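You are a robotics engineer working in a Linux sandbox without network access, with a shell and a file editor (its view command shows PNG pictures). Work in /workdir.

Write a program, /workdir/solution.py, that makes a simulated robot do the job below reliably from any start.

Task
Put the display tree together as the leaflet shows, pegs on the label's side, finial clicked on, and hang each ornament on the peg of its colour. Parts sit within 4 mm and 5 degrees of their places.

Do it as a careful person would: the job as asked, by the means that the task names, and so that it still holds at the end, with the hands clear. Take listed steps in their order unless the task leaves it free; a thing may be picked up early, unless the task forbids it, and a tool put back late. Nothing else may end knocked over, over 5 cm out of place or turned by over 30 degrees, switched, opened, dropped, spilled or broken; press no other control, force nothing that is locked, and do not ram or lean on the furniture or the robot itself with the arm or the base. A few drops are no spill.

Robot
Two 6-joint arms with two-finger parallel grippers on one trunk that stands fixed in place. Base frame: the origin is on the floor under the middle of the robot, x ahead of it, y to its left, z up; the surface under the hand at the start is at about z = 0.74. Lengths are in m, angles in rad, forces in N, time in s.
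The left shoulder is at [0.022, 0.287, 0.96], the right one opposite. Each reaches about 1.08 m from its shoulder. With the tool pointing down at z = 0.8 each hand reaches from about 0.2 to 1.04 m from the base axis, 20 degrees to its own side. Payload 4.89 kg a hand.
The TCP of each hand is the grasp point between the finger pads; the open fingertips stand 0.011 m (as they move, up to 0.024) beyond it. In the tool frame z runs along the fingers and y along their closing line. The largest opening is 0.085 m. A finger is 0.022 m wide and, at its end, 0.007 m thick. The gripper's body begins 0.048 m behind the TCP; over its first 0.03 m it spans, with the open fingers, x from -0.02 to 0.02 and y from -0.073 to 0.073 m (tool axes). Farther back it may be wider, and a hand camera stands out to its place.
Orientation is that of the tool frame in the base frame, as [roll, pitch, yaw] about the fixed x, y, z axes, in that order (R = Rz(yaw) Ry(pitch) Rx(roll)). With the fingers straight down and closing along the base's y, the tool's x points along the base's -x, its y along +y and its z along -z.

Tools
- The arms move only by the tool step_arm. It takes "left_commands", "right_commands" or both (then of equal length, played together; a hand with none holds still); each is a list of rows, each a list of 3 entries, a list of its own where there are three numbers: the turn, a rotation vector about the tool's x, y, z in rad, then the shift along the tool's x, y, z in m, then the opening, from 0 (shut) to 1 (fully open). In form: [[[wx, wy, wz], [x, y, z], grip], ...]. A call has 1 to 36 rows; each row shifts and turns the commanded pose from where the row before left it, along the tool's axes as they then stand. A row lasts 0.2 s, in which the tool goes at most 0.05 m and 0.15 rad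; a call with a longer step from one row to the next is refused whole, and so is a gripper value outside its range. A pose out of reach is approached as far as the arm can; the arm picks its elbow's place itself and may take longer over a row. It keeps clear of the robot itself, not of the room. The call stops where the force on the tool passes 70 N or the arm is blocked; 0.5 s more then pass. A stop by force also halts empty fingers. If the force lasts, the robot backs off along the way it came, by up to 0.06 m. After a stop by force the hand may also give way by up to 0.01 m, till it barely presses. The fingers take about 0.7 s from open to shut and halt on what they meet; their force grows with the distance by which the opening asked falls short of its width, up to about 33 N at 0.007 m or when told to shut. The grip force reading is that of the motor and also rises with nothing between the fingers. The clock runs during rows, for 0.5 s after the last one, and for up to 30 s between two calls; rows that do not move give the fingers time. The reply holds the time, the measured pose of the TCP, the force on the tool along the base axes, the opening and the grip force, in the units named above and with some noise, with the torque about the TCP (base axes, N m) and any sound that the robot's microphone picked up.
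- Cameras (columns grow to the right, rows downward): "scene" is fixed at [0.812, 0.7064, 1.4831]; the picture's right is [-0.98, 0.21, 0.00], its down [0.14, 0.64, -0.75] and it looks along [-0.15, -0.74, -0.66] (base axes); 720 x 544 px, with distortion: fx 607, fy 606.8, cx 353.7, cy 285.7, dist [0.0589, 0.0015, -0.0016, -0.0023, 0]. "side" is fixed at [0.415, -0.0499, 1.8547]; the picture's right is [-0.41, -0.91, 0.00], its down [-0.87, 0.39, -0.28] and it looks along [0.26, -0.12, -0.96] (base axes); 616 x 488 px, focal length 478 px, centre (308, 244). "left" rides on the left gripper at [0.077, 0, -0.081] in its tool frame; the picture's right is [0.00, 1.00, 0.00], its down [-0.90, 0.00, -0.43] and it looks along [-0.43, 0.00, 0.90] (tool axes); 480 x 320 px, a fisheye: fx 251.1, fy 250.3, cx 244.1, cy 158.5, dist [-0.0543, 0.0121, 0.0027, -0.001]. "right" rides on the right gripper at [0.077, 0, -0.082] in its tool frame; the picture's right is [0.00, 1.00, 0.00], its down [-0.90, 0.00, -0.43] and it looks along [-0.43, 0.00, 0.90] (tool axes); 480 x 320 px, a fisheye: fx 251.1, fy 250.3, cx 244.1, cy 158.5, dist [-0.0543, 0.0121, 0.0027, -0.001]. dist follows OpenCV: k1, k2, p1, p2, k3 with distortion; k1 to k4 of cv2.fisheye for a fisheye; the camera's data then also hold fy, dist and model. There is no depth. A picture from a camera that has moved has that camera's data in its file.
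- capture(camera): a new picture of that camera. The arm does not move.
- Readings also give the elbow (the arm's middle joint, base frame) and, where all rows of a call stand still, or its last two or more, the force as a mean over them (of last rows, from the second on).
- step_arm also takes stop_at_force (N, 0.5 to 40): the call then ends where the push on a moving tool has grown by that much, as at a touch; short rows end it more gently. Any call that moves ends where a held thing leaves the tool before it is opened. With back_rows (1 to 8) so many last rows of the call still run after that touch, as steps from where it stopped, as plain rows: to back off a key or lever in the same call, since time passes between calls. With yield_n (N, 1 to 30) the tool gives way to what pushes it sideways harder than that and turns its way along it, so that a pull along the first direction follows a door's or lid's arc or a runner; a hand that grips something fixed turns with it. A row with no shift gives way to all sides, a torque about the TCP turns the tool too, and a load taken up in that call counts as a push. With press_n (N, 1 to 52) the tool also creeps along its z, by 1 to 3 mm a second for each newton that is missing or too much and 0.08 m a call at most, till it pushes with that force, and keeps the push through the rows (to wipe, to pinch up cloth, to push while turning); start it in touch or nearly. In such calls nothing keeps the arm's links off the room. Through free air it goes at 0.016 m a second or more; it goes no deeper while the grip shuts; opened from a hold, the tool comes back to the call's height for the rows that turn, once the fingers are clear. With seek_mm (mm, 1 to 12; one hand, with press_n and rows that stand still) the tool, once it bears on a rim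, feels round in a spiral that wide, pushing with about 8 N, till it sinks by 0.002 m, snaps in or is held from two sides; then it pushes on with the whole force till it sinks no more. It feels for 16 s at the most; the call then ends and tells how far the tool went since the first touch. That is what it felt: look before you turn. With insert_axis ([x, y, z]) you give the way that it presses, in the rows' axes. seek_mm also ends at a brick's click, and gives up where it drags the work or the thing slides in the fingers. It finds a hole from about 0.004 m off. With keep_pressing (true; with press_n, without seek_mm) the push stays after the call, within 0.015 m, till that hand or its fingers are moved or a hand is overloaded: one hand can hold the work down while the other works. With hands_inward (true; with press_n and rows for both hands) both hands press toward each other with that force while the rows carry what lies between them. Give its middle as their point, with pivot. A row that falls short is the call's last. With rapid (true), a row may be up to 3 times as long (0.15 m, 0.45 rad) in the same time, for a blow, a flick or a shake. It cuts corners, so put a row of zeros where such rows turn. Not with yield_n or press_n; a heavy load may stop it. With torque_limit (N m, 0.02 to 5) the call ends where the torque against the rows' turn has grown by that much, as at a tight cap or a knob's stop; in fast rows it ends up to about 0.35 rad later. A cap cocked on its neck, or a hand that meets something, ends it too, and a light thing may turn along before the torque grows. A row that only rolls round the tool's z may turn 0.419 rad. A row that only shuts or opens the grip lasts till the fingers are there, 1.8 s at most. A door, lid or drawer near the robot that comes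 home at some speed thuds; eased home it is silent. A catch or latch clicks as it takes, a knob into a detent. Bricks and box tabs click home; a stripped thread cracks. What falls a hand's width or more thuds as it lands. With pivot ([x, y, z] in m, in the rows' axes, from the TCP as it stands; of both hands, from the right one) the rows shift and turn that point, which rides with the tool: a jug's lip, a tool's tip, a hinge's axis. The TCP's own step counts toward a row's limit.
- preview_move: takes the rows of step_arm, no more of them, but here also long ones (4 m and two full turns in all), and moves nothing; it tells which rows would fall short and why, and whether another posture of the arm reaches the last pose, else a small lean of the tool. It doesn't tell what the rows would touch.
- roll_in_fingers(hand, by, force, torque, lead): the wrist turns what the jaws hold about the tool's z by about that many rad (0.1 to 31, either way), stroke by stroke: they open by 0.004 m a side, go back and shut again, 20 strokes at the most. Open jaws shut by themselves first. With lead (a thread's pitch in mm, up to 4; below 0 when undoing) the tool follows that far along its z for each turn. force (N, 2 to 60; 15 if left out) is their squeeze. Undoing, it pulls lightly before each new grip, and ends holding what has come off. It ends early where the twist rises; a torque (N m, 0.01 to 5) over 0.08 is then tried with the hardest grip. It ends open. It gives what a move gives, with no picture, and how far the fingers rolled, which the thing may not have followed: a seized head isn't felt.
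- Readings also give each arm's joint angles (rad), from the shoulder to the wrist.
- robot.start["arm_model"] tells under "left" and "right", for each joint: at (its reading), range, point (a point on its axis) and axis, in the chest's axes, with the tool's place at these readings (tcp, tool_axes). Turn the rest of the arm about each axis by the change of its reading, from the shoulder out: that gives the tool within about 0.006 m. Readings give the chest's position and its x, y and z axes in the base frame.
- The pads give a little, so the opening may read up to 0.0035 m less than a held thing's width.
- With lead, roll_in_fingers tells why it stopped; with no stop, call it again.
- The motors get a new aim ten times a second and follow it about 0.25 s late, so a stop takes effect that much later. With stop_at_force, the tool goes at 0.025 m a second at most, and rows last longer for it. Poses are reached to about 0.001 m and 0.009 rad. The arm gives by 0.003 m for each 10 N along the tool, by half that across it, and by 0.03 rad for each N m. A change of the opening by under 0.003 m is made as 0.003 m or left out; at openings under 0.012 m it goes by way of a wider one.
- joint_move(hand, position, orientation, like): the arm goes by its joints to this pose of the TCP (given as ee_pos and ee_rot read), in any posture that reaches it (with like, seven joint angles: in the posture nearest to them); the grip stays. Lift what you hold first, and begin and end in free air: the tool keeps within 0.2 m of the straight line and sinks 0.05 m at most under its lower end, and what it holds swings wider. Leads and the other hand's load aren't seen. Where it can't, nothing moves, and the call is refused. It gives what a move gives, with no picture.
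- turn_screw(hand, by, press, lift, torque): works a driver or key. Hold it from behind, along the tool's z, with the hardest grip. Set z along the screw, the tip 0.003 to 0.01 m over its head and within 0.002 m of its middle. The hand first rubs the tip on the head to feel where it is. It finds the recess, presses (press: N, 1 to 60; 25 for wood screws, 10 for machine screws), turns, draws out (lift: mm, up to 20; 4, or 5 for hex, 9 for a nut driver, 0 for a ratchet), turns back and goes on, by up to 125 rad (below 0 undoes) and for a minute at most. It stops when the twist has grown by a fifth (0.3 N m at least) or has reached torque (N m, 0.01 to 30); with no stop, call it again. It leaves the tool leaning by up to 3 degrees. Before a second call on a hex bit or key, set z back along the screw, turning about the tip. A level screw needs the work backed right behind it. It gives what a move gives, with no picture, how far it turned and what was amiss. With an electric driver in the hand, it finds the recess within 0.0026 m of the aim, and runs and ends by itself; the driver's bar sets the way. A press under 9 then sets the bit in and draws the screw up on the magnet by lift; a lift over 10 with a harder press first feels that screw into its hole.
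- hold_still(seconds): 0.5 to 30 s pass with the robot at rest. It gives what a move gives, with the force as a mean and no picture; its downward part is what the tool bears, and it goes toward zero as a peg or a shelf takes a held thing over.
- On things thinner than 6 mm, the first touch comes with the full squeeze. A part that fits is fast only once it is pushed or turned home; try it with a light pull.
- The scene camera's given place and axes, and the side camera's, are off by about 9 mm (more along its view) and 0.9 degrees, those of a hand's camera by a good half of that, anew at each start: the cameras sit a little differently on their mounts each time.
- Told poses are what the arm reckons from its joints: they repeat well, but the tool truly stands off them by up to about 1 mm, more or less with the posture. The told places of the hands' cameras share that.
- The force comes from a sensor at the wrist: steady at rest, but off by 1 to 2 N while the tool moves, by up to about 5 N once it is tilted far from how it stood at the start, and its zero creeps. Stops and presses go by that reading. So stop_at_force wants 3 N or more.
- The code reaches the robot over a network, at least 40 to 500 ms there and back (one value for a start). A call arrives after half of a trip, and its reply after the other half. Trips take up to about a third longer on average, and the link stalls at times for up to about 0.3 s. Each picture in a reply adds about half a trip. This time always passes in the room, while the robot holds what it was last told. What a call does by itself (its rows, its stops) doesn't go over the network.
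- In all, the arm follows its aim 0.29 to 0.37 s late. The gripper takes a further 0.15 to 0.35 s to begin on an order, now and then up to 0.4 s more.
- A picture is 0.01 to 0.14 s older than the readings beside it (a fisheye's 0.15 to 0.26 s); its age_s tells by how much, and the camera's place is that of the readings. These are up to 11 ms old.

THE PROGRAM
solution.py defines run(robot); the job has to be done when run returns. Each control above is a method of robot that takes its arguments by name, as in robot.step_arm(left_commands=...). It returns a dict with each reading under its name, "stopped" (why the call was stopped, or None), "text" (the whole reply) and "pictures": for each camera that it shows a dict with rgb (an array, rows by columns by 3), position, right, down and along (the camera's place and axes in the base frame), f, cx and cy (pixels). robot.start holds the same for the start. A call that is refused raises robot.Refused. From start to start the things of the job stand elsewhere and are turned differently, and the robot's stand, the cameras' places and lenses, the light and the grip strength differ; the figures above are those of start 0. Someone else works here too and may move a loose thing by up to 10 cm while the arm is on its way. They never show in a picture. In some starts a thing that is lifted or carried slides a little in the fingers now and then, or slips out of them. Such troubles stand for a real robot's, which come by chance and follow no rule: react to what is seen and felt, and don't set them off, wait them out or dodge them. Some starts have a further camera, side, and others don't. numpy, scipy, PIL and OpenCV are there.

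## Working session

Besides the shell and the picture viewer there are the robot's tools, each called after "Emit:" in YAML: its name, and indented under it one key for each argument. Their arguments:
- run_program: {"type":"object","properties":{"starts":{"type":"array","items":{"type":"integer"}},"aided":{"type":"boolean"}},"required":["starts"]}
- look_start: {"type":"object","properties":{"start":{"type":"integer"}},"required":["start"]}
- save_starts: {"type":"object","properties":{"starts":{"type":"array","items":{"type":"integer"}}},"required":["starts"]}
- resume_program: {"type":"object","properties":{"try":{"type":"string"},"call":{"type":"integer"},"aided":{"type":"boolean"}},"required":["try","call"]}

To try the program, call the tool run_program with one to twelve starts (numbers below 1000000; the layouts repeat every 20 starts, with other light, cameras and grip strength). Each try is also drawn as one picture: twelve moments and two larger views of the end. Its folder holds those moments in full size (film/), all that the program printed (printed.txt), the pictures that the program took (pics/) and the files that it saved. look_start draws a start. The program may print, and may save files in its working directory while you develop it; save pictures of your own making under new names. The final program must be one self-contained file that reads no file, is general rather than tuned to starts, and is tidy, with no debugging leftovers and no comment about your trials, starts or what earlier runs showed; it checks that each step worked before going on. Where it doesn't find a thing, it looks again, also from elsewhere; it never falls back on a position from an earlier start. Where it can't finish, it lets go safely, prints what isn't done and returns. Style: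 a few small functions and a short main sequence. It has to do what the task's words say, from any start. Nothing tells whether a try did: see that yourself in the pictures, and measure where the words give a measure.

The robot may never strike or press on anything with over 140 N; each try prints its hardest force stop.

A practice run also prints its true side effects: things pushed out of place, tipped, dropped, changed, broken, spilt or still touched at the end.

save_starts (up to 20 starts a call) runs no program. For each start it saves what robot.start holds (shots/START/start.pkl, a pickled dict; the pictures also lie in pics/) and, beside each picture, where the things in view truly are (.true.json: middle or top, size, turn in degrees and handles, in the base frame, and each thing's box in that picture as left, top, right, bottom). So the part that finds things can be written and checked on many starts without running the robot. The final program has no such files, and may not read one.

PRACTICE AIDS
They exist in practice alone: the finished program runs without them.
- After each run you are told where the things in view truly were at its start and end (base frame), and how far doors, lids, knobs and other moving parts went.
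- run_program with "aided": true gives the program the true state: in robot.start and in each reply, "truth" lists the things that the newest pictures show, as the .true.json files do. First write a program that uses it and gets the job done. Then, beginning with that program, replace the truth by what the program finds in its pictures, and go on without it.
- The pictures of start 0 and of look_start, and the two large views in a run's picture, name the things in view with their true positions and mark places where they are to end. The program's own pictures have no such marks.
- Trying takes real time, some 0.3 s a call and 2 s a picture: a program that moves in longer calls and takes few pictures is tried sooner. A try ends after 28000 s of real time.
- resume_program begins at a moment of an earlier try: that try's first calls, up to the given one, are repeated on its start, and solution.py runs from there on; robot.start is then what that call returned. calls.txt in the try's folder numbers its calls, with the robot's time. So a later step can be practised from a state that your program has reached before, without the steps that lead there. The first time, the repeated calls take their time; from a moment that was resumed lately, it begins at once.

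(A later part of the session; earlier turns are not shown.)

```bash
cd /workdir; sed -n 1,330p src/p3.py
```

```text
# ---------------------------------------------------------------- finding

HIGH = 1.05
GAPE = 0.01
FLAT = (3, 3, 0.3, 0.2, 0.2, 2)
LOOKOUTS = dict(left=[(0.58, 0.22), (0.76, 0.18), (0.84, -0.04), (0.60, -0.04)], right=[(0.74, -0.32), (0.55, -0.32)])
LEAST_SCORE = {'foot': 0.14, 'mast': 0.1, 'long arm': 0.2, 'short arm': 0.2, 'finial': 0.4,
               'leaflet': 0.1, 'stick tray': 0.08, 'ornament tray': 0.08}


def overhead(hand, x, y):
    """Takes the hand to where its camera looks down on a place."""
    x, y = max(x, 0.45), max(y, hand.fence + 0.01)
    poses = [hand_at((x - 0.007 * tilt, y, HIGH), 0, tilt) for tilt in range(0, 41, 5)]
    hand.fly(next((T for T in poses if hand.reaches(T)), poses[-1]), HIGH)


def park(hand):
    home = hand_at((0.38, 0.42 * hand.side, HIGH + 0.08))
    if not near(hand.at, home, 0.02, 5):
        hand.fly(home, HIGH)


def colour_at(view, T):
    """The colour of the ornament at T."""
    rim = sample(view.rgb, view.pixels(carry(T, circle(0 * X, 21.5, 48)[:, :3] * MM))[None])
    hue, saturation, _ = cv2.cvtColor(rim, cv2.COLOR_RGB2HSV)[0].T
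    hue = np.degrees(np.angle(saturation ** 2 @ np.exp(1j * np.radians(hue))))
    return min(HUES, key=lambda name: np.hypot(wrap(HUES[name] - hue), 100 * (SATURATIONS[name] - np.median(saturation))))


def sight(views, thing, place, span):
    """Looks for a lying thing within span of a place and keeps its pose. Returns whether it was there."""
    flat = shift(*place[:2], TABLE + thing.rest)
    T, score, view = best_of((*spot(view, thing, flat, span, thing.turns, 2.5 * MM), view) for view in views)
    if score < LEAST_SCORE.get(thing.name, 0.3):
        return False
    T = fit([view], thing, T, (3, 3, 2, 0.5, 0.5, 4))[0]
    if thing.name in HUES and colour_at(view, T) != thing.name:
        return False
    thing.pose = T
    return True


def find(hand, thing):
    """Looks down on the thing's last place, and failing that all over the table. Returns the picture."""
    places = [(*place, 0.2) for place in LOOKOUTS[hand.name] + [(0.72, -0.08), (0.55, -0.08)]]
    for x, y, span in places if thing.pose is None else [(*thing.pose[:2, 3], 0.15)] + places:
        overhead(hand, x, y)
        view = hand.look()
        if sight([view], thing, (x, y), span):
            return view
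    raise Missed('the %s is not to be seen' % thing.name)


def survey(hand, things):
    """Learns where the hand's camera sits and where the things on its side of the table lie."""
    shots = []
    for place in LOOKOUTS[hand.name]:
        overhead(hand, *place)
        shots.append((hand.picture(), hand.at))
    hand.camera = find_camera([picture for picture, _ in shots], hand.at)
    views = [View(*shot, hand.width, hand.camera) for shot in shots]
    names = ['stick tray', 'foot', 'mast', *PEGS, 'finial'] if hand.side > 0 else ['ornament tray', 'leaflet', *HUES]
    for name in names:
        x, y = np.mean(LOOKOUTS[hand.name], 0) + (0.33 if name == 'leaflet' else 0.05, -0.03)
        if not sight(views, things[name], (x, y), 0.17 if name == 'leaflet' else 0.28):
            find(hand, things[name])
    if hand.side < 0:
        hand.fence = things['ornament tray'].pose[1, 3] - 0.07


def look_at(hand, point, distance, bearing, tilt):
    T = hand_at((0, 0, 0), bearing, tilt)
    hand.fly(pose(point - carry(T @ hand.camera, distance * Z)) @ T, HIGH)
    return hand.look()


def label_shows(view, T):
    """Whether the long side toward T's -y is brighter in its middle than at its ends."""
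    middle, ends = (np.median(sample(view.rgb, view.pixels(carry(T, slab(*box, 2) * MM))[None]))
                    for box in (((-45, -60, -20), (45, -60, -10)), ((62, -60, -20), (72, -60, -10))))
    return middle > 1.35 * ends


def find_foot(hand, things):
    """Finds the foot, with its label toward its -y; what is on the tree goes with it."""
    foot, before = copy(things['foot']), things['foot'].pose
    find(hand, foot)
    bearing = wrap(2 * (heading(foot.pose) + 90 + 35 * hand.side)) / 2 - 35 * hand.side
    foot.pose = shift(*foot.pose[:2, 3], TABLE + foot.rest) @ turn(Z, bearing - 90)
    view = look_at(hand, carry(foot.pose, -0.03 * Y), 0.3, np.clip(bearing * hand.side, -90, 30) * hand.side, 15)
    confirm([view], foot, FLAT)
    things['foot'].pose = foot.pose @ turn(Z, 0 if label_shows(view, foot.pose) else 180)
    for thing in things.values():
        if thing.mounted and not near(before, things['foot'].pose, 4 * MM, 3):
            thing.pose = things['foot'].pose @ inv(before) @ thing.pose


# ---------------------------------------------------------------- taking and letting go

SLIDES = np.array([shift(x * MM, 0, z * MM + 0.01) @ turn(Y, a) @ shift(z=-0.01)
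                   for x, z, a in sorted(itertools.product(np.arange(-18, 19, 1.5), repeat=3), key=norm)])


def best_grasp(hand, things, thing, grasps):
    """Of the grasps, given with their drawbacks, the one that is within reach and has most room."""
    points = obstacles(things, thing)
    points = points[norm(points - thing.pose[:3, 3], axis=1) < 0.45]
    tall = points[:, 2] > max(thing.pose[2, 3], TABLE + 0.02)
    options = []
    for G, drawback in grasps:
        gaps = np.min([room(points, shift(z=z) @ thing.pose @ G, thing.width + GAPE) for z in (0, 0.04, 0.08, 0.12)], axis=0)
        if hand.reaches(thing.pose @ G) and gaps[tall].min(initial=1) > 3 * MM:
            options.append((gaps.min(initial=6 * MM) - drawback * MM, G))
    need(options, 'the %s is out of reach' % thing.name)
    return max(options, key=lambda option: option[0])[1]


def take(hand, things, thing, grasps):
    view = find(hand, thing)
    for other in things.values():
        if other.name in (*HUES, 'finial') and other is not thing and not other.mounted and near(other.pose, thing.pose, 0.2, 999):
            sight([view], other, other.pose[:2, 3], 0.12)
    grasp = best_grasp(hand, things, thing, grasps)
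    doubt = np.array((4, 4, 1.5, 1, 1, 3) if thing.name in ('mast', *PEGS) else (4, 4, 4, 3, 3, 5))
    hand.grip = (thing.width + GAPE) / OPEN
    hand.fly(shift(z=0.06) @ thing.pose @ grasp, HIGH)
    for height, share in ((0.015, 1), (0, 0.5)):
        T, quality = refit([hand.look()], thing, thing.pose, share * doubt)
        need(quality > 0.4, 'the %s is no longer there' % thing.name)
        thing.pose = T
        hand.touch(shift(z=height) @ T @ grasp)
    need(near(hand.at, T @ grasp, 4 * MM, 3), 'something is in the way of the %s' % thing.name)
    hand.fingers(0)
    need(abs(hand.width - thing.width) < 3.5 * MM, 'the fingers missed the %s' % thing.name)
    along_pads = untwist(inv(hand.at) @ T @ grasp) * [1, 0, 1, 0, 1, 0]
    hand.held, hand.hold = thing, twist(along_pads) @ inv(grasp)
    hand.go(shift(z=0.04) @ hand.aim)


def check_hold(hand):
    """Sees how the held thing now sits in the fingers; an arm can only slide along the pads. Returns the picture."""
    need(abs(hand.width - hand.held.width) < 3.5 * MM, 'the %s has slipped' % hand.held.name)
    view, across = hand.look(), 0.2 if hand.held.name in PEGS else 2
    doubt = np.array([2, across, 2, across, 2, across])
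    T, quality = fit([view], hand.held, hand.at @ hand.hold, doubt / 4)
    slid, better = search([view], hand.held, hand.at @ SLIDES @ hand.hold, doubt)
    if better > quality + 0.12:
        T, quality = fit([view], hand.held, slid, doubt)
    need(quality > 0.35, 'the %s has moved in the fingers' % hand.held.name)
    hand.hold = inv(hand.at) @ T
    return view


def confirm(views, thing, doubt):
    T, quality = refit(views, thing, thing.pose, doubt)
    need(quality > 0.3, 'the %s is no longer there' % thing.name)
    thing.pose = T


def let_go(hand, back=0.06):
    hand.held.pose = hand.at @ hand.hold
    hand.fingers(hand.held.width + 0.016)
    hand.held = None
    hand.move(hand.aim @ shift(z=-back))


def lay_down(hand, T):
    hand.fly(shift(z=0.015) @ T @ inv(hand.hold), 1.02)
    hand.touch(shift(z=-0.006) @ T @ inv(hand.hold), 4, 2 * MM)
    let_go(hand)


def recover(hand):
    """After a miss: puts what the hand still holds back where it lay, or notes where it fell, and rises."""
    hand.move(rest=4)
    if hand.held and hand.width > hand.held.width - 6 * MM:
        lay_down(hand, hand.held.pose)
    elif hand.held:
        hand.held.pose, hand.held = at_height(hand.at @ hand.hold, TABLE + hand.held.rest), None
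    hand.fingers(max(hand.width, 0.045))
    hand.move(hand.aim @ shift(z=-0.03), shift(z=0.03) @ hand.aim @ shift(z=-0.03))


def seat(hand, T, force, slack):
    """Lowers the held thing to within slack of T; where it catches on the way, lifts it a little and tries beside."""
    for k in range(20):
        aside = turn(Z, 137.5 * k)[:2, 0] @ [1.2 * np.cross(hand.at[:3, 1], Z), 0.5 * hand.at[:3, 1]] * np.sqrt(k) * MM
        height = (hand.at @ hand.hold - T)[2, 3]
        hand.settle(pose(aside + (height + 4 * MM * (k > 0)) * Z) @ T @ inv(hand.hold))
        free = hand.touch(pose(aside - 10 * MM * Z) @ T @ inv(hand.hold), force, 2 * MM)
        need(hand.width > hand.held.width - 3.5 * MM, 'the %s has slipped' % hand.held.name)
        need(not free, 'the %s meets nothing' % hand.held.name)
        if (hand.at @ hand.hold - T)[2, 3] < slack:
            return
    raise Missed('the %s does not go home' % hand.held.name)


# ---------------------------------------------------------------- the foot's way

def work_place(things):
    """Where both hands can work on the tree: beside the stick tray, short of the leaflet, label to the right."""
    leaflet = carry(things['leaflet'].pose, [0.21 * X, -0.21 * X])[:, 0].min()
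    return shift(min(leaflet - 0.2, 0.77), things['stick tray'].pose[1, 3] - 0.25, TABLE + 0.03)


def foot_route(things):
    """The foot's poses on its roomiest way to the work place, in steps of 1 cm or 10 degrees."""
    foot, goal, cell = things['foot'].pose, work_place(things), 2 * MM
    points = obstacles(things, things['foot'], things['mast'])
    edge = carry(things['stick tray'].pose, things['stick tray'].body)[:, 0].min() - 0.02
    free = np.ones((700, 700), bool)
    free[:int(edge / cell)] = False
    free[tuple(np.clip((points[points[:, 2] < TABLE + 0.04, :2].T + [[0], [0.7]]) / cell, 0, 699).astype(int))] = False
    grid = np.mgrid[-36:17, -24:21, :36]
    places, headings = foot[:2, 3] @ [1, 1j] + 0.01 * (grid[0] + 1j * grid[1]), heading(foot) + 10 * grid[2]
    rim = places[..., None] + np.exp(1j * np.radians(headings))[..., None] * (frame(85, 60, 0, 10)[:, :2] @ [MM, 1j * MM])
    gaps = distance_transform_edt(free)[(rim.real / cell).astype(int), ((rim.imag + 0.7) / cell).astype(int)].min(-1) * cell
    outside = 100 * np.maximum(places.real - 0.9, 0) + 1e5 * np.maximum(edge + 0.07 - places.real, 0)
    nodes, edges = np.arange(gaps.size).reshape(gaps.shape), []
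    for step in [(1, 0, 0), (0, 1, 0), (1, 1, 0), (1, -1, 0), (0, 0, 1)]:
        ends = np.roll(nodes, step, (0, 1, 2))
        gap = np.minimum(gaps, gaps.flat[ends]) - WOBBLE * step[2]
        cost = norm(np.multiply(step, (1, 1, 4))) * (1 + 30 * np.exp(-gap / 0.005) + outside)
        edges.append(np.array([cost, nodes, ends])[:, np.abs(places - places.flat[ends]) < 0.02])
    cost, a, b = np.hstack(edges)
    costs, before = dijkstra(coo_matrix((cost, (a.astype(int), b.astype(int)))), False, nodes[36, 24, 0], True)
    way = [np.argmin(costs + (800 * np.abs(places - goal[:2, 3] @ [1, 1j]) + 5 * np.abs(wrap(headings))).ravel())]
    while before[way[0]] >= 0:
        way.insert(0, before[way[0]])
    return [shift(places.flat[k].real, places.flat[k].imag, goal[2, 3]) @ turn(Z, headings.flat[k]) for k in way]


def mast_side(hand, route):
    """The mast's pose in the foot with which the hand can follow the route farthest, and that part of the route."""
    def stretch(socket):
        tools = [T @ socket @ MAST_GRASP for T in route]
        fine = [hand.reaches(T) and -118 < np.degrees(np.arctan2(T[1, 2], T[0, 2])) < 45 for T in tools]
        return socket, route[:(fine + [False]).index(False)]
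    socket, part = max((stretch(turn(Z, 90 * k) @ UPRIGHT) for k in range(4)), key=lambda option: len(option[1]))
    need(part, 'the foot is out of reach')
    return socket, part


def wobbled(route):
    """The route with small circles in its turns: the foot turns lightly only while it slides."""
    path, phase = [], 0
    for a, b in zip(route, route[1:]):
        angle = wrap(heading(b) - heading(a))
        if abs(angle) < 1:
            path.append(b)
        for s in np.arange(1, 10) / 9 if abs(angle) >= 1 else ():
            phase += 30
            path.append(pose(WOBBLE * turn(Z, phase)[:3, 0]) @ a @ turn(Z, angle * s))
    return path + route[-1:]


# ---------------------------------------------------------------- the steps

WOBBLE = 0.01
UPRIGHT = shift(z=0.083) @ turn(Y, -90)
ARM_TOPS = {'long arm': 0.016, 'short arm': 0.106}
MAST_GRASP = hand_at((-0.043, 0, 0.017), 180, 45, 180)
ARM_GRASP = hand_at((-0.027, 0, 0.0105), 0, 45, 180)
FINIAL_GRASPS = [(hand_at((0, 0, 0), bearing, 45, 180) @ shift(z=-0.016), abs(wrap(bearing + 90)) / 60) for bearing in range(-180, 180, 15)]


def ornament_grasps():
    """By the rim, with the camera over the ring and the fingertips just clear of what it lies on."""
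    for aside, lean in itertools.product(range(-40, 41, 10), (12, 0, 24, -12, 36, -24)):
        G = hand_at((0, 0, -0.006 + 0.006 * np.sin(np.radians(abs(lean)))), 180 + aside, lean)
        yield G @ shift(np.sign(lean) * 0.005, 0, -fingertip(0.048)), abs(aside) / 10 + abs(lean - 10) / 8


def clear_finial(hand, things, finial):
    """Lays the finial in the stick tray if it stands where the foot has to go."""
    tray = things['stick tray'].pose
    if np.all(np.abs(carry(inv(tray), finial.pose[:3, 3])[:2]) < (0.165, 0.12)):
        return
    take(hand, things, finial, FINIAL_GRASPS)
    points, places = obstacles(things, finial), carry(tray, slab((110, -90, 13), (135, 90, 13)) * MM)
    place = max(places, key=lambda place: norm((points - place)[:, :2], axis=1).min())
    lay_down(hand, pose(place, (FINIAL_GRASPS[6][0] @ hand.hold)[:3, :3]))
    find(hand, finial)


def stand_mast(hand, things, mast):
    foot = things['foot']
    find_foot(hand, things)
    socket = mast_side(hand, [foot.pose])[0]
    take(hand, things, mast, [(MAST_GRASP, 0)])
    hand.fly(shift(z=0.1) @ foot.pose @ socket @ inv(hand.hold), 0.95)
    view, held = hand.look(), hand.at @ hand.hold
    T, quality = refit([view], Thing('butt', butt_outline), held, (6, 0.5, 0.3, 0.2, 0.2, 0.2))
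    need(quality > 0.3 and near(T, held, 3 * MM, 2), 'the mast has slid in the fingers')
    confirm([view], foot, FLAT)
    hand.move(shift(z=0.028) @ foot.pose @ socket @ inv(hand.hold))
    seat(hand, foot.pose @ socket, 10, 8 * MM)
    let_go(hand, 0.08)
    mast.mounted = True


def move_foot(hand, things, foot):
    """Slides and turns the foot to the work place, by the mast."""
    mast = things['mast']
    for _ in range(6):
        find_foot(hand, things)
        route = foot_route(things)
        if all(near(foot.pose, T, 0.025, 15) for T in route) and abs(heading(foot.pose)) < 9:
            return
        socket, route = mast_side(hand, route)
        hand.grip = 0.05 / OPEN
        hand.fly(foot.pose @ socket @ MAST_GRASP @ shift(z=-0.08), HIGH)
        confirm([hand.look()], foot, FLAT)
        need(hand.touch(foot.pose @ socket @ MAST_GRASP), 'something is in the way of the mast')
        hand.fingers(0)
        need(abs(hand.width - mast.width) < 3.5 * MM, 'the fingers missed the mast')
        hold = inv(foot.pose) @ shift(z=2 * MM) @ hand.at
        hand.move(*[T @ hold for T in [foot.pose] + wobbled(route)], step=8 * MM)
        hand.settle(shift(z=-2 * MM) @ hand.aim)
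        foot.pose = at_height(hand.at @ inv(hold), foot.pose[2, 3])
        mast.pose = foot.pose @ socket
        hand.fingers(0.05)
        hand.move(hand.aim @ shift(z=-0.08))
    raise Missed('the foot does not get to its place')
```

```bash
cd /workdir; sed -n 331,800p src/p3.py
```

```text
def on_mast(hand, things, height):
    """Sees from two sides how the mast stands. Returns the pose of a part at that height on it, turned like the foot."""
    foot, mast = things['foot'], things['mast']
    hand.grip = 1.
    views = [look_at(hand, carry(foot.pose, 0.18 * Z), 0.17, bearing, 20) for bearing in (0, -90)]
    confirm(views, foot, FLAT)
    leans = [foot.pose @ turn(X, a) @ turn(Y, b) @ UPRIGHT for a, b in itertools.product((-1.5, 0, 1.5), repeat=2)]
    mast.pose, quality = best_of(fit(views, mast, T, (0.5, 1.5, 1.5, 1, 0.7, 0.7)) for T in leans)
    need(quality > 0.3, 'the mast does not stand as it should')
    up = mast.pose[:3, 0]
    along = unit(np.cross(foot.pose[:3, 1], up))
    return pose(carry(mast.pose, height * X), np.column_stack([along, np.cross(up, along), up]))


def mount_arm(hand, things, arm):
    if not arm.mounted:
        goal = on_mast(hand, things, ARM_TOPS[arm.name])
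        over = goal @ shift(z=0.14 - ARM_TOPS[arm.name])
        take(hand, things, arm, [(ARM_GRASP, 0)])
        tool, lifted = over @ inv(hand.hold), at_height(hand.aim, 1.015)
        hand.go(lifted, hand.rolled(lifted[:3, 3], tool[:3, 2], hand.wrist(tool)[0]), shift(z=0.012) @ tool)
        check_hold(hand)
        hand.move(over @ inv(hand.hold))
        seat(hand, goal, 7, 10 * MM)
        let_go(hand)
        arm.pose, arm.mounted = goal, True
    confirm([hand.look()], arm, (3, 3, 2, 2, 3, 3))


def on_peg(root, depth, pitch, drop=0.):
    """An ornament's pose with its ring at that depth on a peg and its face turned up by pitch."""
    return root @ shift(0, -depth, -drop) @ turn(X, 5.2 - pitch) @ pose(axes=np.column_stack([Z, -X, -Y])) @ pose(-RING)


def askew(things, arm):
    return apart(things['foot'].pose, arm.pose)[1]


def inspect(hand, things, arm):
    """Sees from the front how the arm rocks on the mast and which ornaments hang on it."""
    level = pose(arm.pose[:3, 3], things['foot'].pose[:3, :3])
    hand.grip = 1.
    views = [look_at(hand, carry(level, -0.02 * Z), 0.24, heading(level) + 90, tilt) for tilt in (10, 40)]
    confirm(views, things['foot'], FLAT)
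    arm.pose = level
    confirm(views, arm, (2, 2, 1, 1, 3.5, 3))
    for colour, x in PEGS[arm.name].items():
        ornament = things[colour]
        T, score = spot(views[-1], ornament, on_peg(arm.pose @ peg(x), 0.015, 0, 3.5 * MM), 0.012, range(-8, 9, 4))
        if score > 0.12 or ornament.mounted:
            ornament.pose, ornament.mounted = T if score > 0.12 else at_height(T, TABLE + ornament.rest), score > 0.12


def thread(hand, arm, tool, at_peg):
    """Slides the held ring over a peg and lowers it on to it; `tool` gives the hand's pose for a depth on the peg."""
    for drop in np.array([0.5, 2.5, -1.5, 4.5]) * MM:
        confirm([check_hold(hand)], arm, (3, 3, 1, 0.2, 1, 1))
        before = tool(0.04, drop)
        hand.settle(before)
        hand.touch(tool(0.015, drop), 3, 2 * MM)
        try:
            confirm([check_hold(hand)], arm, (2, 2, 1, 0.2, 3, 3))
            x, y, z = carry(inv(arm.pose @ at_peg) @ hand.at @ hand.hold, RING) / MM
            need(np.hypot(x, z) < 7 and -24 < y < 0, 'the ring is beside its peg')
            return hand.touch(tool(0.015, drop + 2.5 * MM), 3, 1 * MM)
        except Missed:
            hand.move(before, before @ shift(z=-0.01), step=0.01)
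            confirm([hand.look()], arm, (2, 2, 1, 0.2, 3, 3))
    raise Missed('the ring does not go on its peg')


def hang(hand, things, ornament):
    arm = next(things[name] for name in PEGS if ornament.name in PEGS[name])
    at_peg = peg(PEGS[arm.name][ornament.name])

    def tool(depth, drop=0.):
        return on_peg(arm.pose @ at_peg, depth, pitch, drop) @ inv(hand.hold)

    if not ornament.mounted:
        take(hand, things, ornament, ornament_grasps())
        pitch = np.clip(22 + np.degrees(np.arcsin(hand.hold[2, 0])), 5, 40)
        stage = np.array([arm.pose[0, 3], arm.pose[1, 3] - 0.19, 0.84])
        hand.go(at_height(hand.aim, 0.84), hand.rolled(stage, hand.aim[:3, 2], hand.wrist(hand.aim)[0]),
                hand.rolled(stage, 0.3 * Y - Z, hand.wrist(tool(0.05))[0]), tool(0.05))
        thread(hand, arm, tool, at_peg)
        let_go(hand, 0.08)
        ornament.mounted = True
    inspect(hand, things, arm)
    need(ornament.mounted, 'the %s ornament does not hang' % ornament.name)


def square_arm(hand, things, arm):
    """Sets the arm level and in line with the foot if it has swung within its play; the grasp lies between two pegs."""
    grasp = shift(min(PEGS[arm.name].values()) * MM + 0.06) @ ARM_GRASP
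    if askew(things, arm) < 2.5:
        return
    hand.grip = (arm.width + GAPE) / OPEN
    hand.fly(shift(z=0.03) @ arm.pose @ grasp, HIGH)
    confirm([hand.look()], arm, (3, 3, 2, 1, 2, 2))
    need(hand.touch(arm.pose @ grasp), 'something is in the way of the %s' % arm.name)
    hand.fingers(0)
    hand.touch(pose(arm.pose[:3, 3], things['foot'].pose[:3, :3]) @ inv(arm.pose) @ hand.aim, 8, 1 * MM)
    hand.fingers(arm.width + GAPE)
    hand.move(shift(z=0.03) @ hand.aim)
    confirm([hand.look()], arm, (2, 2, 1, 1, 3, 3))
    need(askew(things, arm) < 2.5, 'the %s is askew' % arm.name)


def click_finial(hand, things, finial):
    arm = things['short arm']
    take(hand, things, finial, FINIAL_GRASPS)
    upright = pose(axes=(FINIAL_GRASPS[6][0] @ hand.hold)[:3, :3])

    def tool(height, beside=0.):
        return shift(0, beside, height) @ pose(arm.pose[:3, 3] + 0.0174 * Z) @ upright @ inv(hand.hold)

    hand.fly(tool(0.025, 0.04), 1.02)
    confirm([check_hold(hand)], arm, (3, 3, 1, 1, 1, 2))
    hand.move(tool(0.02), step=0.02)
    seat(hand, tool(0.004) @ hand.hold, 4, 4 * MM)
    hand.touch(tool(-0.008), 28, 1 * MM)
    clicked = any(sound in hand.reply['text'] for sound in ('snap', 'click'))
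    hand.touch(tool(0.008), 3, 1 * MM)
    need(clicked or apart(hand.at, tool(0))[0] < 4 * MM, 'the finial does not click')
    hand.touch(tool(-0.004), 3, 1 * MM)
    let_go(hand)
    finial.mounted = True


def attempt(step, hand, other, things, *more):
    """Does a step with the other hand out of the way, afresh after each miss. Returns whether it worked."""
    for tries in range(6):
        try:
            park(other)
            if tries == 3 and things['mast'].mounted:
                find_foot(hand, things)
            step(hand, things, *more)
            return True
        except (Missed, hand.robot.Refused) as miss:
            print('Trying again:', miss)
            try:
                recover(hand)
            except (Missed, hand.robot.Refused):
                hand.held = None
                hand.fingers(OPEN)
    return False


def run(robot):
    left, right, things = Hand(robot, 'left'), Hand(robot, 'right'), make_things()
    steps = [(survey, right), (survey, left), (clear_finial, left, 'finial'), (stand_mast, left, 'mast'), (move_foot, left, 'foot')]
    for arm, colours in PEGS.items():
        steps += [(mount_arm, left, arm)] + [(hang, right, colour) for colour in colours] + [(square_arm, left, arm)]
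    for step, hand, *names in steps + [(click_finial, left, 'finial')]:
        if not attempt(step, hand, left if hand is right else right, things, *map(things.get, names)) and step not in (hang, square_arm):
            break
    with suppress(Missed):
        park(left)
        park(right)
    missing = [name for name in ('mast', *PEGS, *HUES, 'finial') if not things[name].mounted]
    print('Not on the tree: ' + ', '.join(missing) if missing else 'The tree is done.')
```

```bash
cd /workdir; cat dev/t_plan.py; cat dev/hooks.py; cat dev/st.py; cat dev/lg.sh; cat build.sh; time python3 dev/t_plan.py
```

```text
exec(open('/workdir/dev/off.py').read()); exec(open('/workdir/src/p2.py').read()); exec(open('/workdir/src/p3.py').read())
import json
from multiprocessing import Pool
def layout(s):
    T={}
    for f in glob.glob(f'/workdir/shots/{s}/pics/*.true.json'):
        d=json.load(open(f)); d=d if isinstance(d,list) else d.get('things',d)
        for t in d: T[t['name']]=t
    T['leaflet']=pickle.load(open(f'/workdir/runs/011_start{20+s}/truth.pkl','rb')).get('leaflet') if s<10 else None
    if T['leaflet'] is None: T['leaflet']=dict(centre=[max(T['tree foot']['centre'][0]+.25,1.02),-.1,.873],yaw=-90)
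    th=make_things()
    for k,t in th.items():
        try: t.pose=true_pose(T,k)
        except KeyError: print(s,'no',k)
    return th
class Rb: start={n+k:v for n in('left','right') for k,v in (('_ee_pos',[.5,0,1]),('_ee_rot',[3.14,0,3.14]),('_gripper_width',.085),('_wrist_force',[0,0,0]))}
def job(s):
    th=layout(s); L,R=Hand(Rb,'left'),Hand(Rb,'right'); R.fence=th['ornament tray'].pose[1,3]-.07; out=[]
    f=th['finial']; tray=th['stick tray'].pose
    if not np.all(np.abs(carry(inv(tray),f.pose[:3,3])[:2])<(.165,.12)):
        G=best_grasp(L,th,f,FINIAL_GRASPS); out.append('fin %.0f'%(room(obstacles(th,f),f.pose@G,.038).min()*1e3)); f.pose=tray@shift(.13,.08,.013)
    im=np.full((600,500,3),255,np.uint8); px=lambda p:(int((p[0]-.45)*700),int((.32-p[1])*700))
    t0=time.time()
    for i in range(6):
        route=foot_route(th); F=th['foot']
        if all(near(F.pose,T,.025,15) for T in route) and abs(heading(F.pose))<9: break
        sock,part=mast_side(L,route); pts=obstacles(th,F,th['mast']); low=pts[pts[:,2]<.78]
        gap=min(norm(np.maximum(np.abs(carry(inv(T),low)[:,:2])-[.085,.06],0),axis=1).min() for T in wobbled(part))
        out.append('%d/%d gap %.0f hand %.0f'%(len(part),len(route),gap*1e3,min(room(pts,T@sock@MAST_GRASP,.02).min() for T in part)*1e3))
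        for T in part: cv2.polylines(im,[np.array([px(p) for p in carry(T,np.array([[-85,-60,0],[85,-60,0],[85,60,0],[-85,60,0]])*MM)])],True,(200,160,100+50*i))
        F.pose=part[-1]
    for p in obstacles(th,th['foot']):
        if p[2]<.78: cv2.circle(im,px(p),1,(0,0,0))
    cv2.putText(im,str(s),(5,30),0,1,(0,0,255),2)
    F=th['foot'].pose; out.append('S %.3f %.3f %.0f (%.1fs)'%(F[0,3],F[1,3],heading(F),time.time()-t0))
    th['mast'].pose=F@UPRIGHT
    for a in PEGS:
        arm=th[a]; arm.pose=F@shift(z=ARM_TOPS[a]+.083)
        for T in (arm.pose@ARM_GRASP,at_height(arm.pose,1.0)@ARM_GRASP):
            if not L.reaches(T): out.append(a+' UNREACH')
        for c,x in PEGS[a].items():
            o=th[c]
            try: G=best_grasp(R,th,o,ornament_grasps())
            except Missed: out.append(c+' NONE'); continue
            hold=inv(G); pitch=np.clip(22+np.degrees(np.arcsin(hold[2,0])),5,22); r=min(room(obstacles(th,o),shift(z=z)@o.pose@G,.058).min() for z in (0,.05,.12))
            H=[on_peg(arm.pose@peg(x),d,pitch)@G for d in (.015,.06)]; rh=min(room(obstacles(th,o),T,.064).min() for T in H)
            lean=np.degrees(np.arcsin(-hold[2,0])); a_=wrap(heading(G)); 
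            if r<.001 or rh<.008 or abs(a_)>25 or abs(lean-6)>7 or not all(map(R.reaches,H)): out.append('%s(r%.0f h%.0f a%.0f l%.0f%s)'%(c,r*1e3,rh*1e3,a_,lean,'' if all(map(R.reaches,H)) else ' UNREACH'))
            o.pose=H[0]@hold
    return s,out,cv2.resize(im,None,fx=.5,fy=.5,interpolation=cv2.INTER_AREA)
if __name__=='__main__':
    R=Pool(2).map(job,range(20))
    for s,o,_ in R: print(s,'; '.join(o))
    mont([r[2] for r in R],5)


import pickle, time
LOG = open('log.txt', 'w')
TRUTH, COUNT = {}, [0]
def log(*a): print(*a, file=LOG, flush=True)
def fmt(T): return "[%.1f %.1f %.1f|%.1f %.1f %.1f]" % (*T[:3, 3]*1e3, *Rotation.from_matrix(T[:3, :3]).as_euler('ZYX', degrees=True))
def rel(A, B):
    v = untwist(inv(A)@B); return "(%.1f %.1f %.1f|%.1f %.1f %.1f)" % (*v[:3]*1e3, *np.degrees(v[3:]))
def true(name):
    key = {'foot': 'tree foot', 'mast': 'stepped mast', 'long arm': 'long peg arm', 'short arm': 'short peg arm', 'finial': 'gold finial'}.get(name, name if 'tray' in name or name == 'leaflet' else name+' ornament')
    t = TRUTH.get(key)
    return '' if t is None else 'TRUE %s yaw %s tilt %s z %s' % (t['centre'], t.get('yaw'), t.get('tilt'), t.get('foot_top_z'))
_move, _look, _fit, _spot, _step = Hand.move, Hand.look, fit, spot, [0]
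def move(self, *goals, **kw):
    ok = _move(self, *goals, **kw); r = self.reply
    extra = [l[:150] for l in r['text'].split('\n') if not l.startswith(('left_', 'right_', 'chest', 'time', 'truth', 'stops so far')) and 'joints allow' not in l]
    log('%5.0f %s' % (r['time'], self.name[0]), fmt(self.at), 'off', rel(goals[-1], self.at) if goals else '', 'F', self.force.tolist(), 'w %.1f' % (self.width*1e3), 'roll %.0f' % np.degrees(r[self.name+'_joint angles'][-1]), *extra)
    return ok
def picture(self):
    r = self.robot.capture(camera=self.name); TRUTH.clear(); TRUTH.update({t['name']: t for t in r.get('truth', [])})
    COUNT[0] += 1; p = dict(r['pictures'][self.name]); p['n'] = COUNT[0]
    pickle.dump(dict(picture=p, tool=self.at, width=self.width, camera=self.camera, truth=dict(TRUTH), hand=self.name), open('v%03d.pkl' % COUNT[0], 'wb'))
    return p
FITS, QUIET, _refit = [], [], refit
def refit(views, thing, T, doubt):
    QUIET.append(1); P, q = _refit(views, thing, T, doubt); QUIET.pop()
    return noted(views, thing, T, doubt, P, q)
def fit(views, thing, T, doubt, *x): return noted(views, thing, T, doubt, *_fit(views, thing, T, doubt, *x))
def noted(views, thing, T, doubt, P, q):
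    if thing.name != 'fingers' and not QUIET:
        n = views[-1].lens['n']; FITS.append((n, thing.name, T, P, q, doubt)); pickle.dump(FITS, open('fits.pkl', 'wb'))
        log('      fit v%d' % n, thing.name, fmt(P), 'moved', rel(T, P), 'q %.2f' % q, true(thing.name) if n == COUNT[0] else '')
    return P, q
def spot(view, thing, T, *a, **k):
    P, s = _spot(view, thing, T, *a, **k)
    if s > 0.1 or abs(T[2, 2]) < .5: log(('      spot v%d' if T[2, 2] > .5 else '      hung v%d') % view.lens['n'], thing.name, fmt(P), 's %.2f' % s)
    return P, s
Hand.move, Hand.picture = move, picture
_attempt, _need = attempt, need
def attempt(step, hand, other, things, *more):
    log('==', step.__name__, *[t.name for t in more]); ok = _attempt(step, hand, other, things, *more)
    pickle.dump({k: t.pose for k, t in things.items()}, open('poses_%s.pkl' % step.__name__, 'wb')); return ok
def need(condition, complaint):
    if not condition: log('!!', complaint)
    _need(condition, complaint)
_label = label_shows
def label_shows(view, T):
    m, e = (np.median(sample(view.rgb, view.pixels(carry(T, slab(*box, 2) * MM))[None])) for box in (((-45, -60, -20), (45, -60, -10)), ((62, -60, -20), (72, -60, -10))))
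    log('      label ratio %.2f' % (m/e), fmt(T), true('foot')); return _label(view, T)
_search = search
def search(views, thing, poses, doubt):
    QUIET.append(1); P, q = _search(views, thing, poses, doubt); QUIET.pop()
    return noted(views, thing, poses[0], doubt, P, q)
import sys,glob,re
for run in sorted(sum([glob.glob('/workdir/runs/'+a+'*') for a in sys.argv[1:]],[])):
    out=[];cur=None
    for l in open(run+'/log.txt'):
        if l.startswith('=='):
            w=l.split()[1:]; cur=[(w[0][:5] if w[0]!='hang' else w[1][:3])+('' if len(w)<3 else w[1][0]),0,[],1,0]; out.append(cur)
        elif 'force on the tool changed' in l: cur[1]+=1
        elif l.startswith('!!'): cur[2].append(l[3:].strip().replace('the ',''))
        elif ' fit ' in l:
            if 'TRUE' in l: cur[3]=min(cur[3],float(re.search(r' q ([\d.]+)',l)[1]))
        if 'out of reach' in l or 'left the tool' in l or 'thud' in l: cur[4]+=1
        if 'left the tool' in l: cur[2].append('SLIPOUT')
    print(run.split('/')[-1],' '.join(f"{n}:t{t}"+(f' q{q:.2f}' if q<.4 else '')+(f' R{r}' if r else '')+(str(sorted(set(m)))+f'x{len(m)}' if m else '') for n,t,m,q,r in out if t or m or q<.4 or r))
#!/bin/bash
# lg.sh RUN from-pattern count
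sed -e 's/stopped in row [0-9]* ([a-z]* hand): the force on the tool changed.*/TOUCH/' -e 's/^ *//' -e 's/\.0\b//g' -e 's/ -0\b\([^.]\)/ 0\1/g' /workdir/runs/$1*/log.txt | grep -v '^spot' | awk -v p="$2" -v n="$3" -v k="${4:-1}" '$0 ~ p {c++} c>=k && m<n {print; m++}' | cut -c1-210
#!/bin/bash
cd /workdir; cat "$@" > solution.py; python3 -c "import ast;ast.parse(open('/workdir/solution.py').read())" && wc -l solution.py
0 fin 34; 24/24 gap 18 hand 23; S 0.758 -0.062 1 (0.6s); purple(r8 h12 a30 l21); blue(r6 h14 a-30 l10)
1 34/34 gap 26 hand 39; S 0.706 -0.028 4 (0.5s); purple(r8 h12 a30 l21); blue(r6 h14 a-30 l10)
2 fin 13; 8/8 gap 29 hand 71; S 0.744 -0.032 -0 (0.3s); orange(r6 h20 a-30 l0); pink(r7 h38 a0 l-24 UNREACH); purple(r8 h12 a30 l21); blue(r6 h14 a-30 l10)
3 fin 15; 19/19 gap 21 hand 13; S 0.766 -0.021 1 (0.5s); pink(r6 h21 a40 l-9); purple(r8 h12 a30 l21); blue(r6 h14 a-30 l10)
4 fin 15; 23/23 gap 25 hand 25; S 0.768 -0.084 -1 (0.5s); orange(r18 h23 a0 l-12); purple(r8 h12 a30 l21); blue(r6 h14 a-30 l10)
5 fin 35; 12/33 gap 6 hand 38; 22/22 gap 20 hand 22; S 0.775 -0.095 3 (0.7s); green(r-4 h38 a0 l-12); purple(r8 h12 a30 l21); blue(r6 h14 a-30 l10)
6 fin 9; 6/27 gap 8 hand 60; 22/22 gap 9 hand 17; S 0.775 -0.080 0 (0.7s); green(r6 h14 a-30 l10); pink(r6 h17 a-20 l22); purple(r8 h12 a30 l21); blue(r6 h14 a-30 l10)
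7 fin 15; 17/17 gap 25 hand 70; S 0.657 -0.075 0 (0.4s); purple(r8 h12 a30 l21); blue(r6 h14 a-30 l10)
8 4/4 gap 29 hand 74; S 0.754 -0.113 2 (0.3s); pink(r10 h38 a0 l-12); purple(r8 h12 a30 l21)
9 fin 17; 40/40 gap 11 hand 39; S 0.674 -0.134 0 (0.5s); pink(r5 h31 a20 l-22); purple(r8 h12 a30 l21); blue(r6 h14 a-30 l10)
10 fin 32; 17/17 gap 25 hand 39; S 0.773 -0.129 1 (0.5s); purple(r8 h12 a30 l21); blue(r6 h14 a-30 l10)
11 5/5 gap 23 hand 62; S 0.748 -0.038 3 (0.4s); pink(r6 h6 a40 l18); purple(r6 h17 a20 l22); blue(r6 h14 a-30 l10)
12 fin 6; 15/26 gap 28 hand 39; 12/12 gap 24 hand 24; S 0.723 -0.047 -1 (0.7s); purple(r8 h12 a30 l21)
13 fin 6; 7/7 gap 28 hand 64; S 0.773 -0.084 2 (0.5s); pink(r16 h14 a30 l10); purple(r8 h12 a30 l21); blue(r6 h14 a-30 l10)
14 fin 7; 21/36 gap 20 hand 31; 16/16 gap 21 hand 12; S 0.725 -0.024 -2 (0.6s); orange(r17 h23 a-10 l-12); pink(r2 h9 a-40 l9); purple(r8 h12 a30 l21); blue(r6 h14 a-30 l10)
15 fin 2; 18/18 gap 24 hand 33; S 0.774 -0.030 0 (0.4s); pink(r9 h22 a-10 l24); purple(r8 h12 a30 l21); blue(r6 h14 a-30 l10)
16 21/21 gap 24 hand 42; S 0.766 -0.028 0 (0.5s); pink(r7 h18 a20 l22); purple(r8 h12 a30 l21); blue(r6 h14 a-30 l10)
17 18/18 gap 27 hand 30; S 0.725 -0.028 2 (0.5s); pink(r17 h38 a0 l-12); purple(r6 h17 a20 l22); blue(r6 h14 a-30 l10)
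18 22/22 gap 21 hand 35; S 0.775 -0.080 0 (0.5s); purple(r9 h12 a30 l21); blue(r8 h9 a-40 l9)
19 fin 44; 27/27 gap 18 hand 28; S 0.773 -0.074 3 (0.5s); orange(r9 h8 a-20 l11); pink(r8 h34 a10 l-12); purple(r8 h12 a30 l21); blue(r6 h14 a-30 l10)
real	0m33.008s
user	0m56.058s
sys	0m3.368s
```

View /workdir/view/a.png

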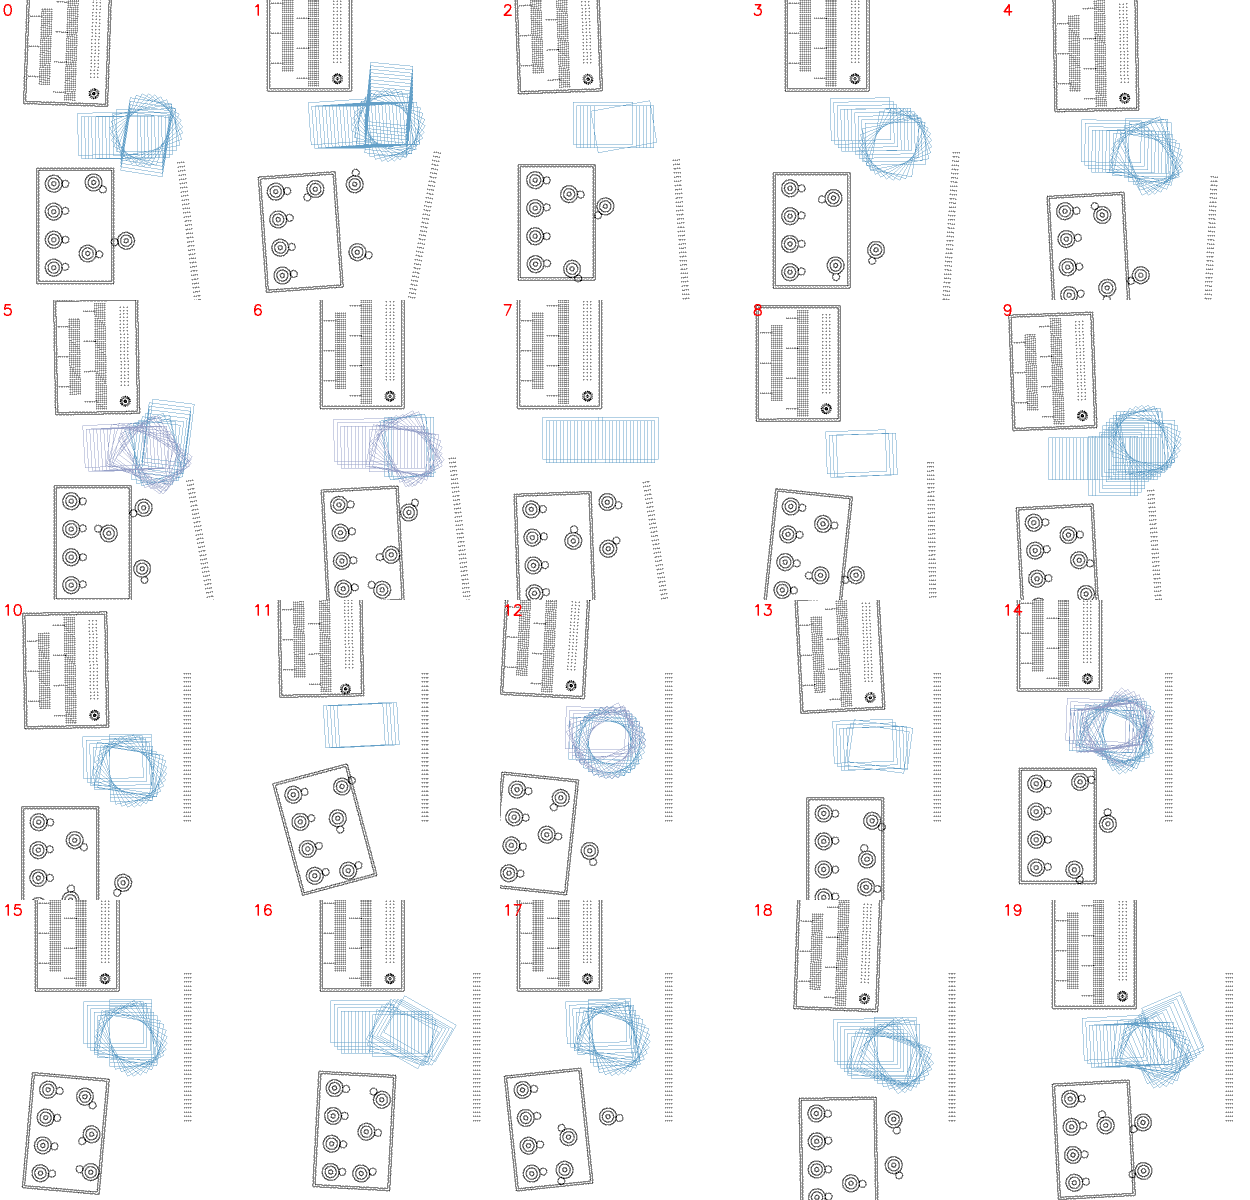

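```bash
cd /workdir; ./build.sh src/p1.py src/p2.py src/p3.py dev/hooks.py; df -h /workdir | tail -1; du -sh runs
```

```text
1077 solution.py
/dev/vda        252G  2.6G   79G   4% /
1.1G	runs
```

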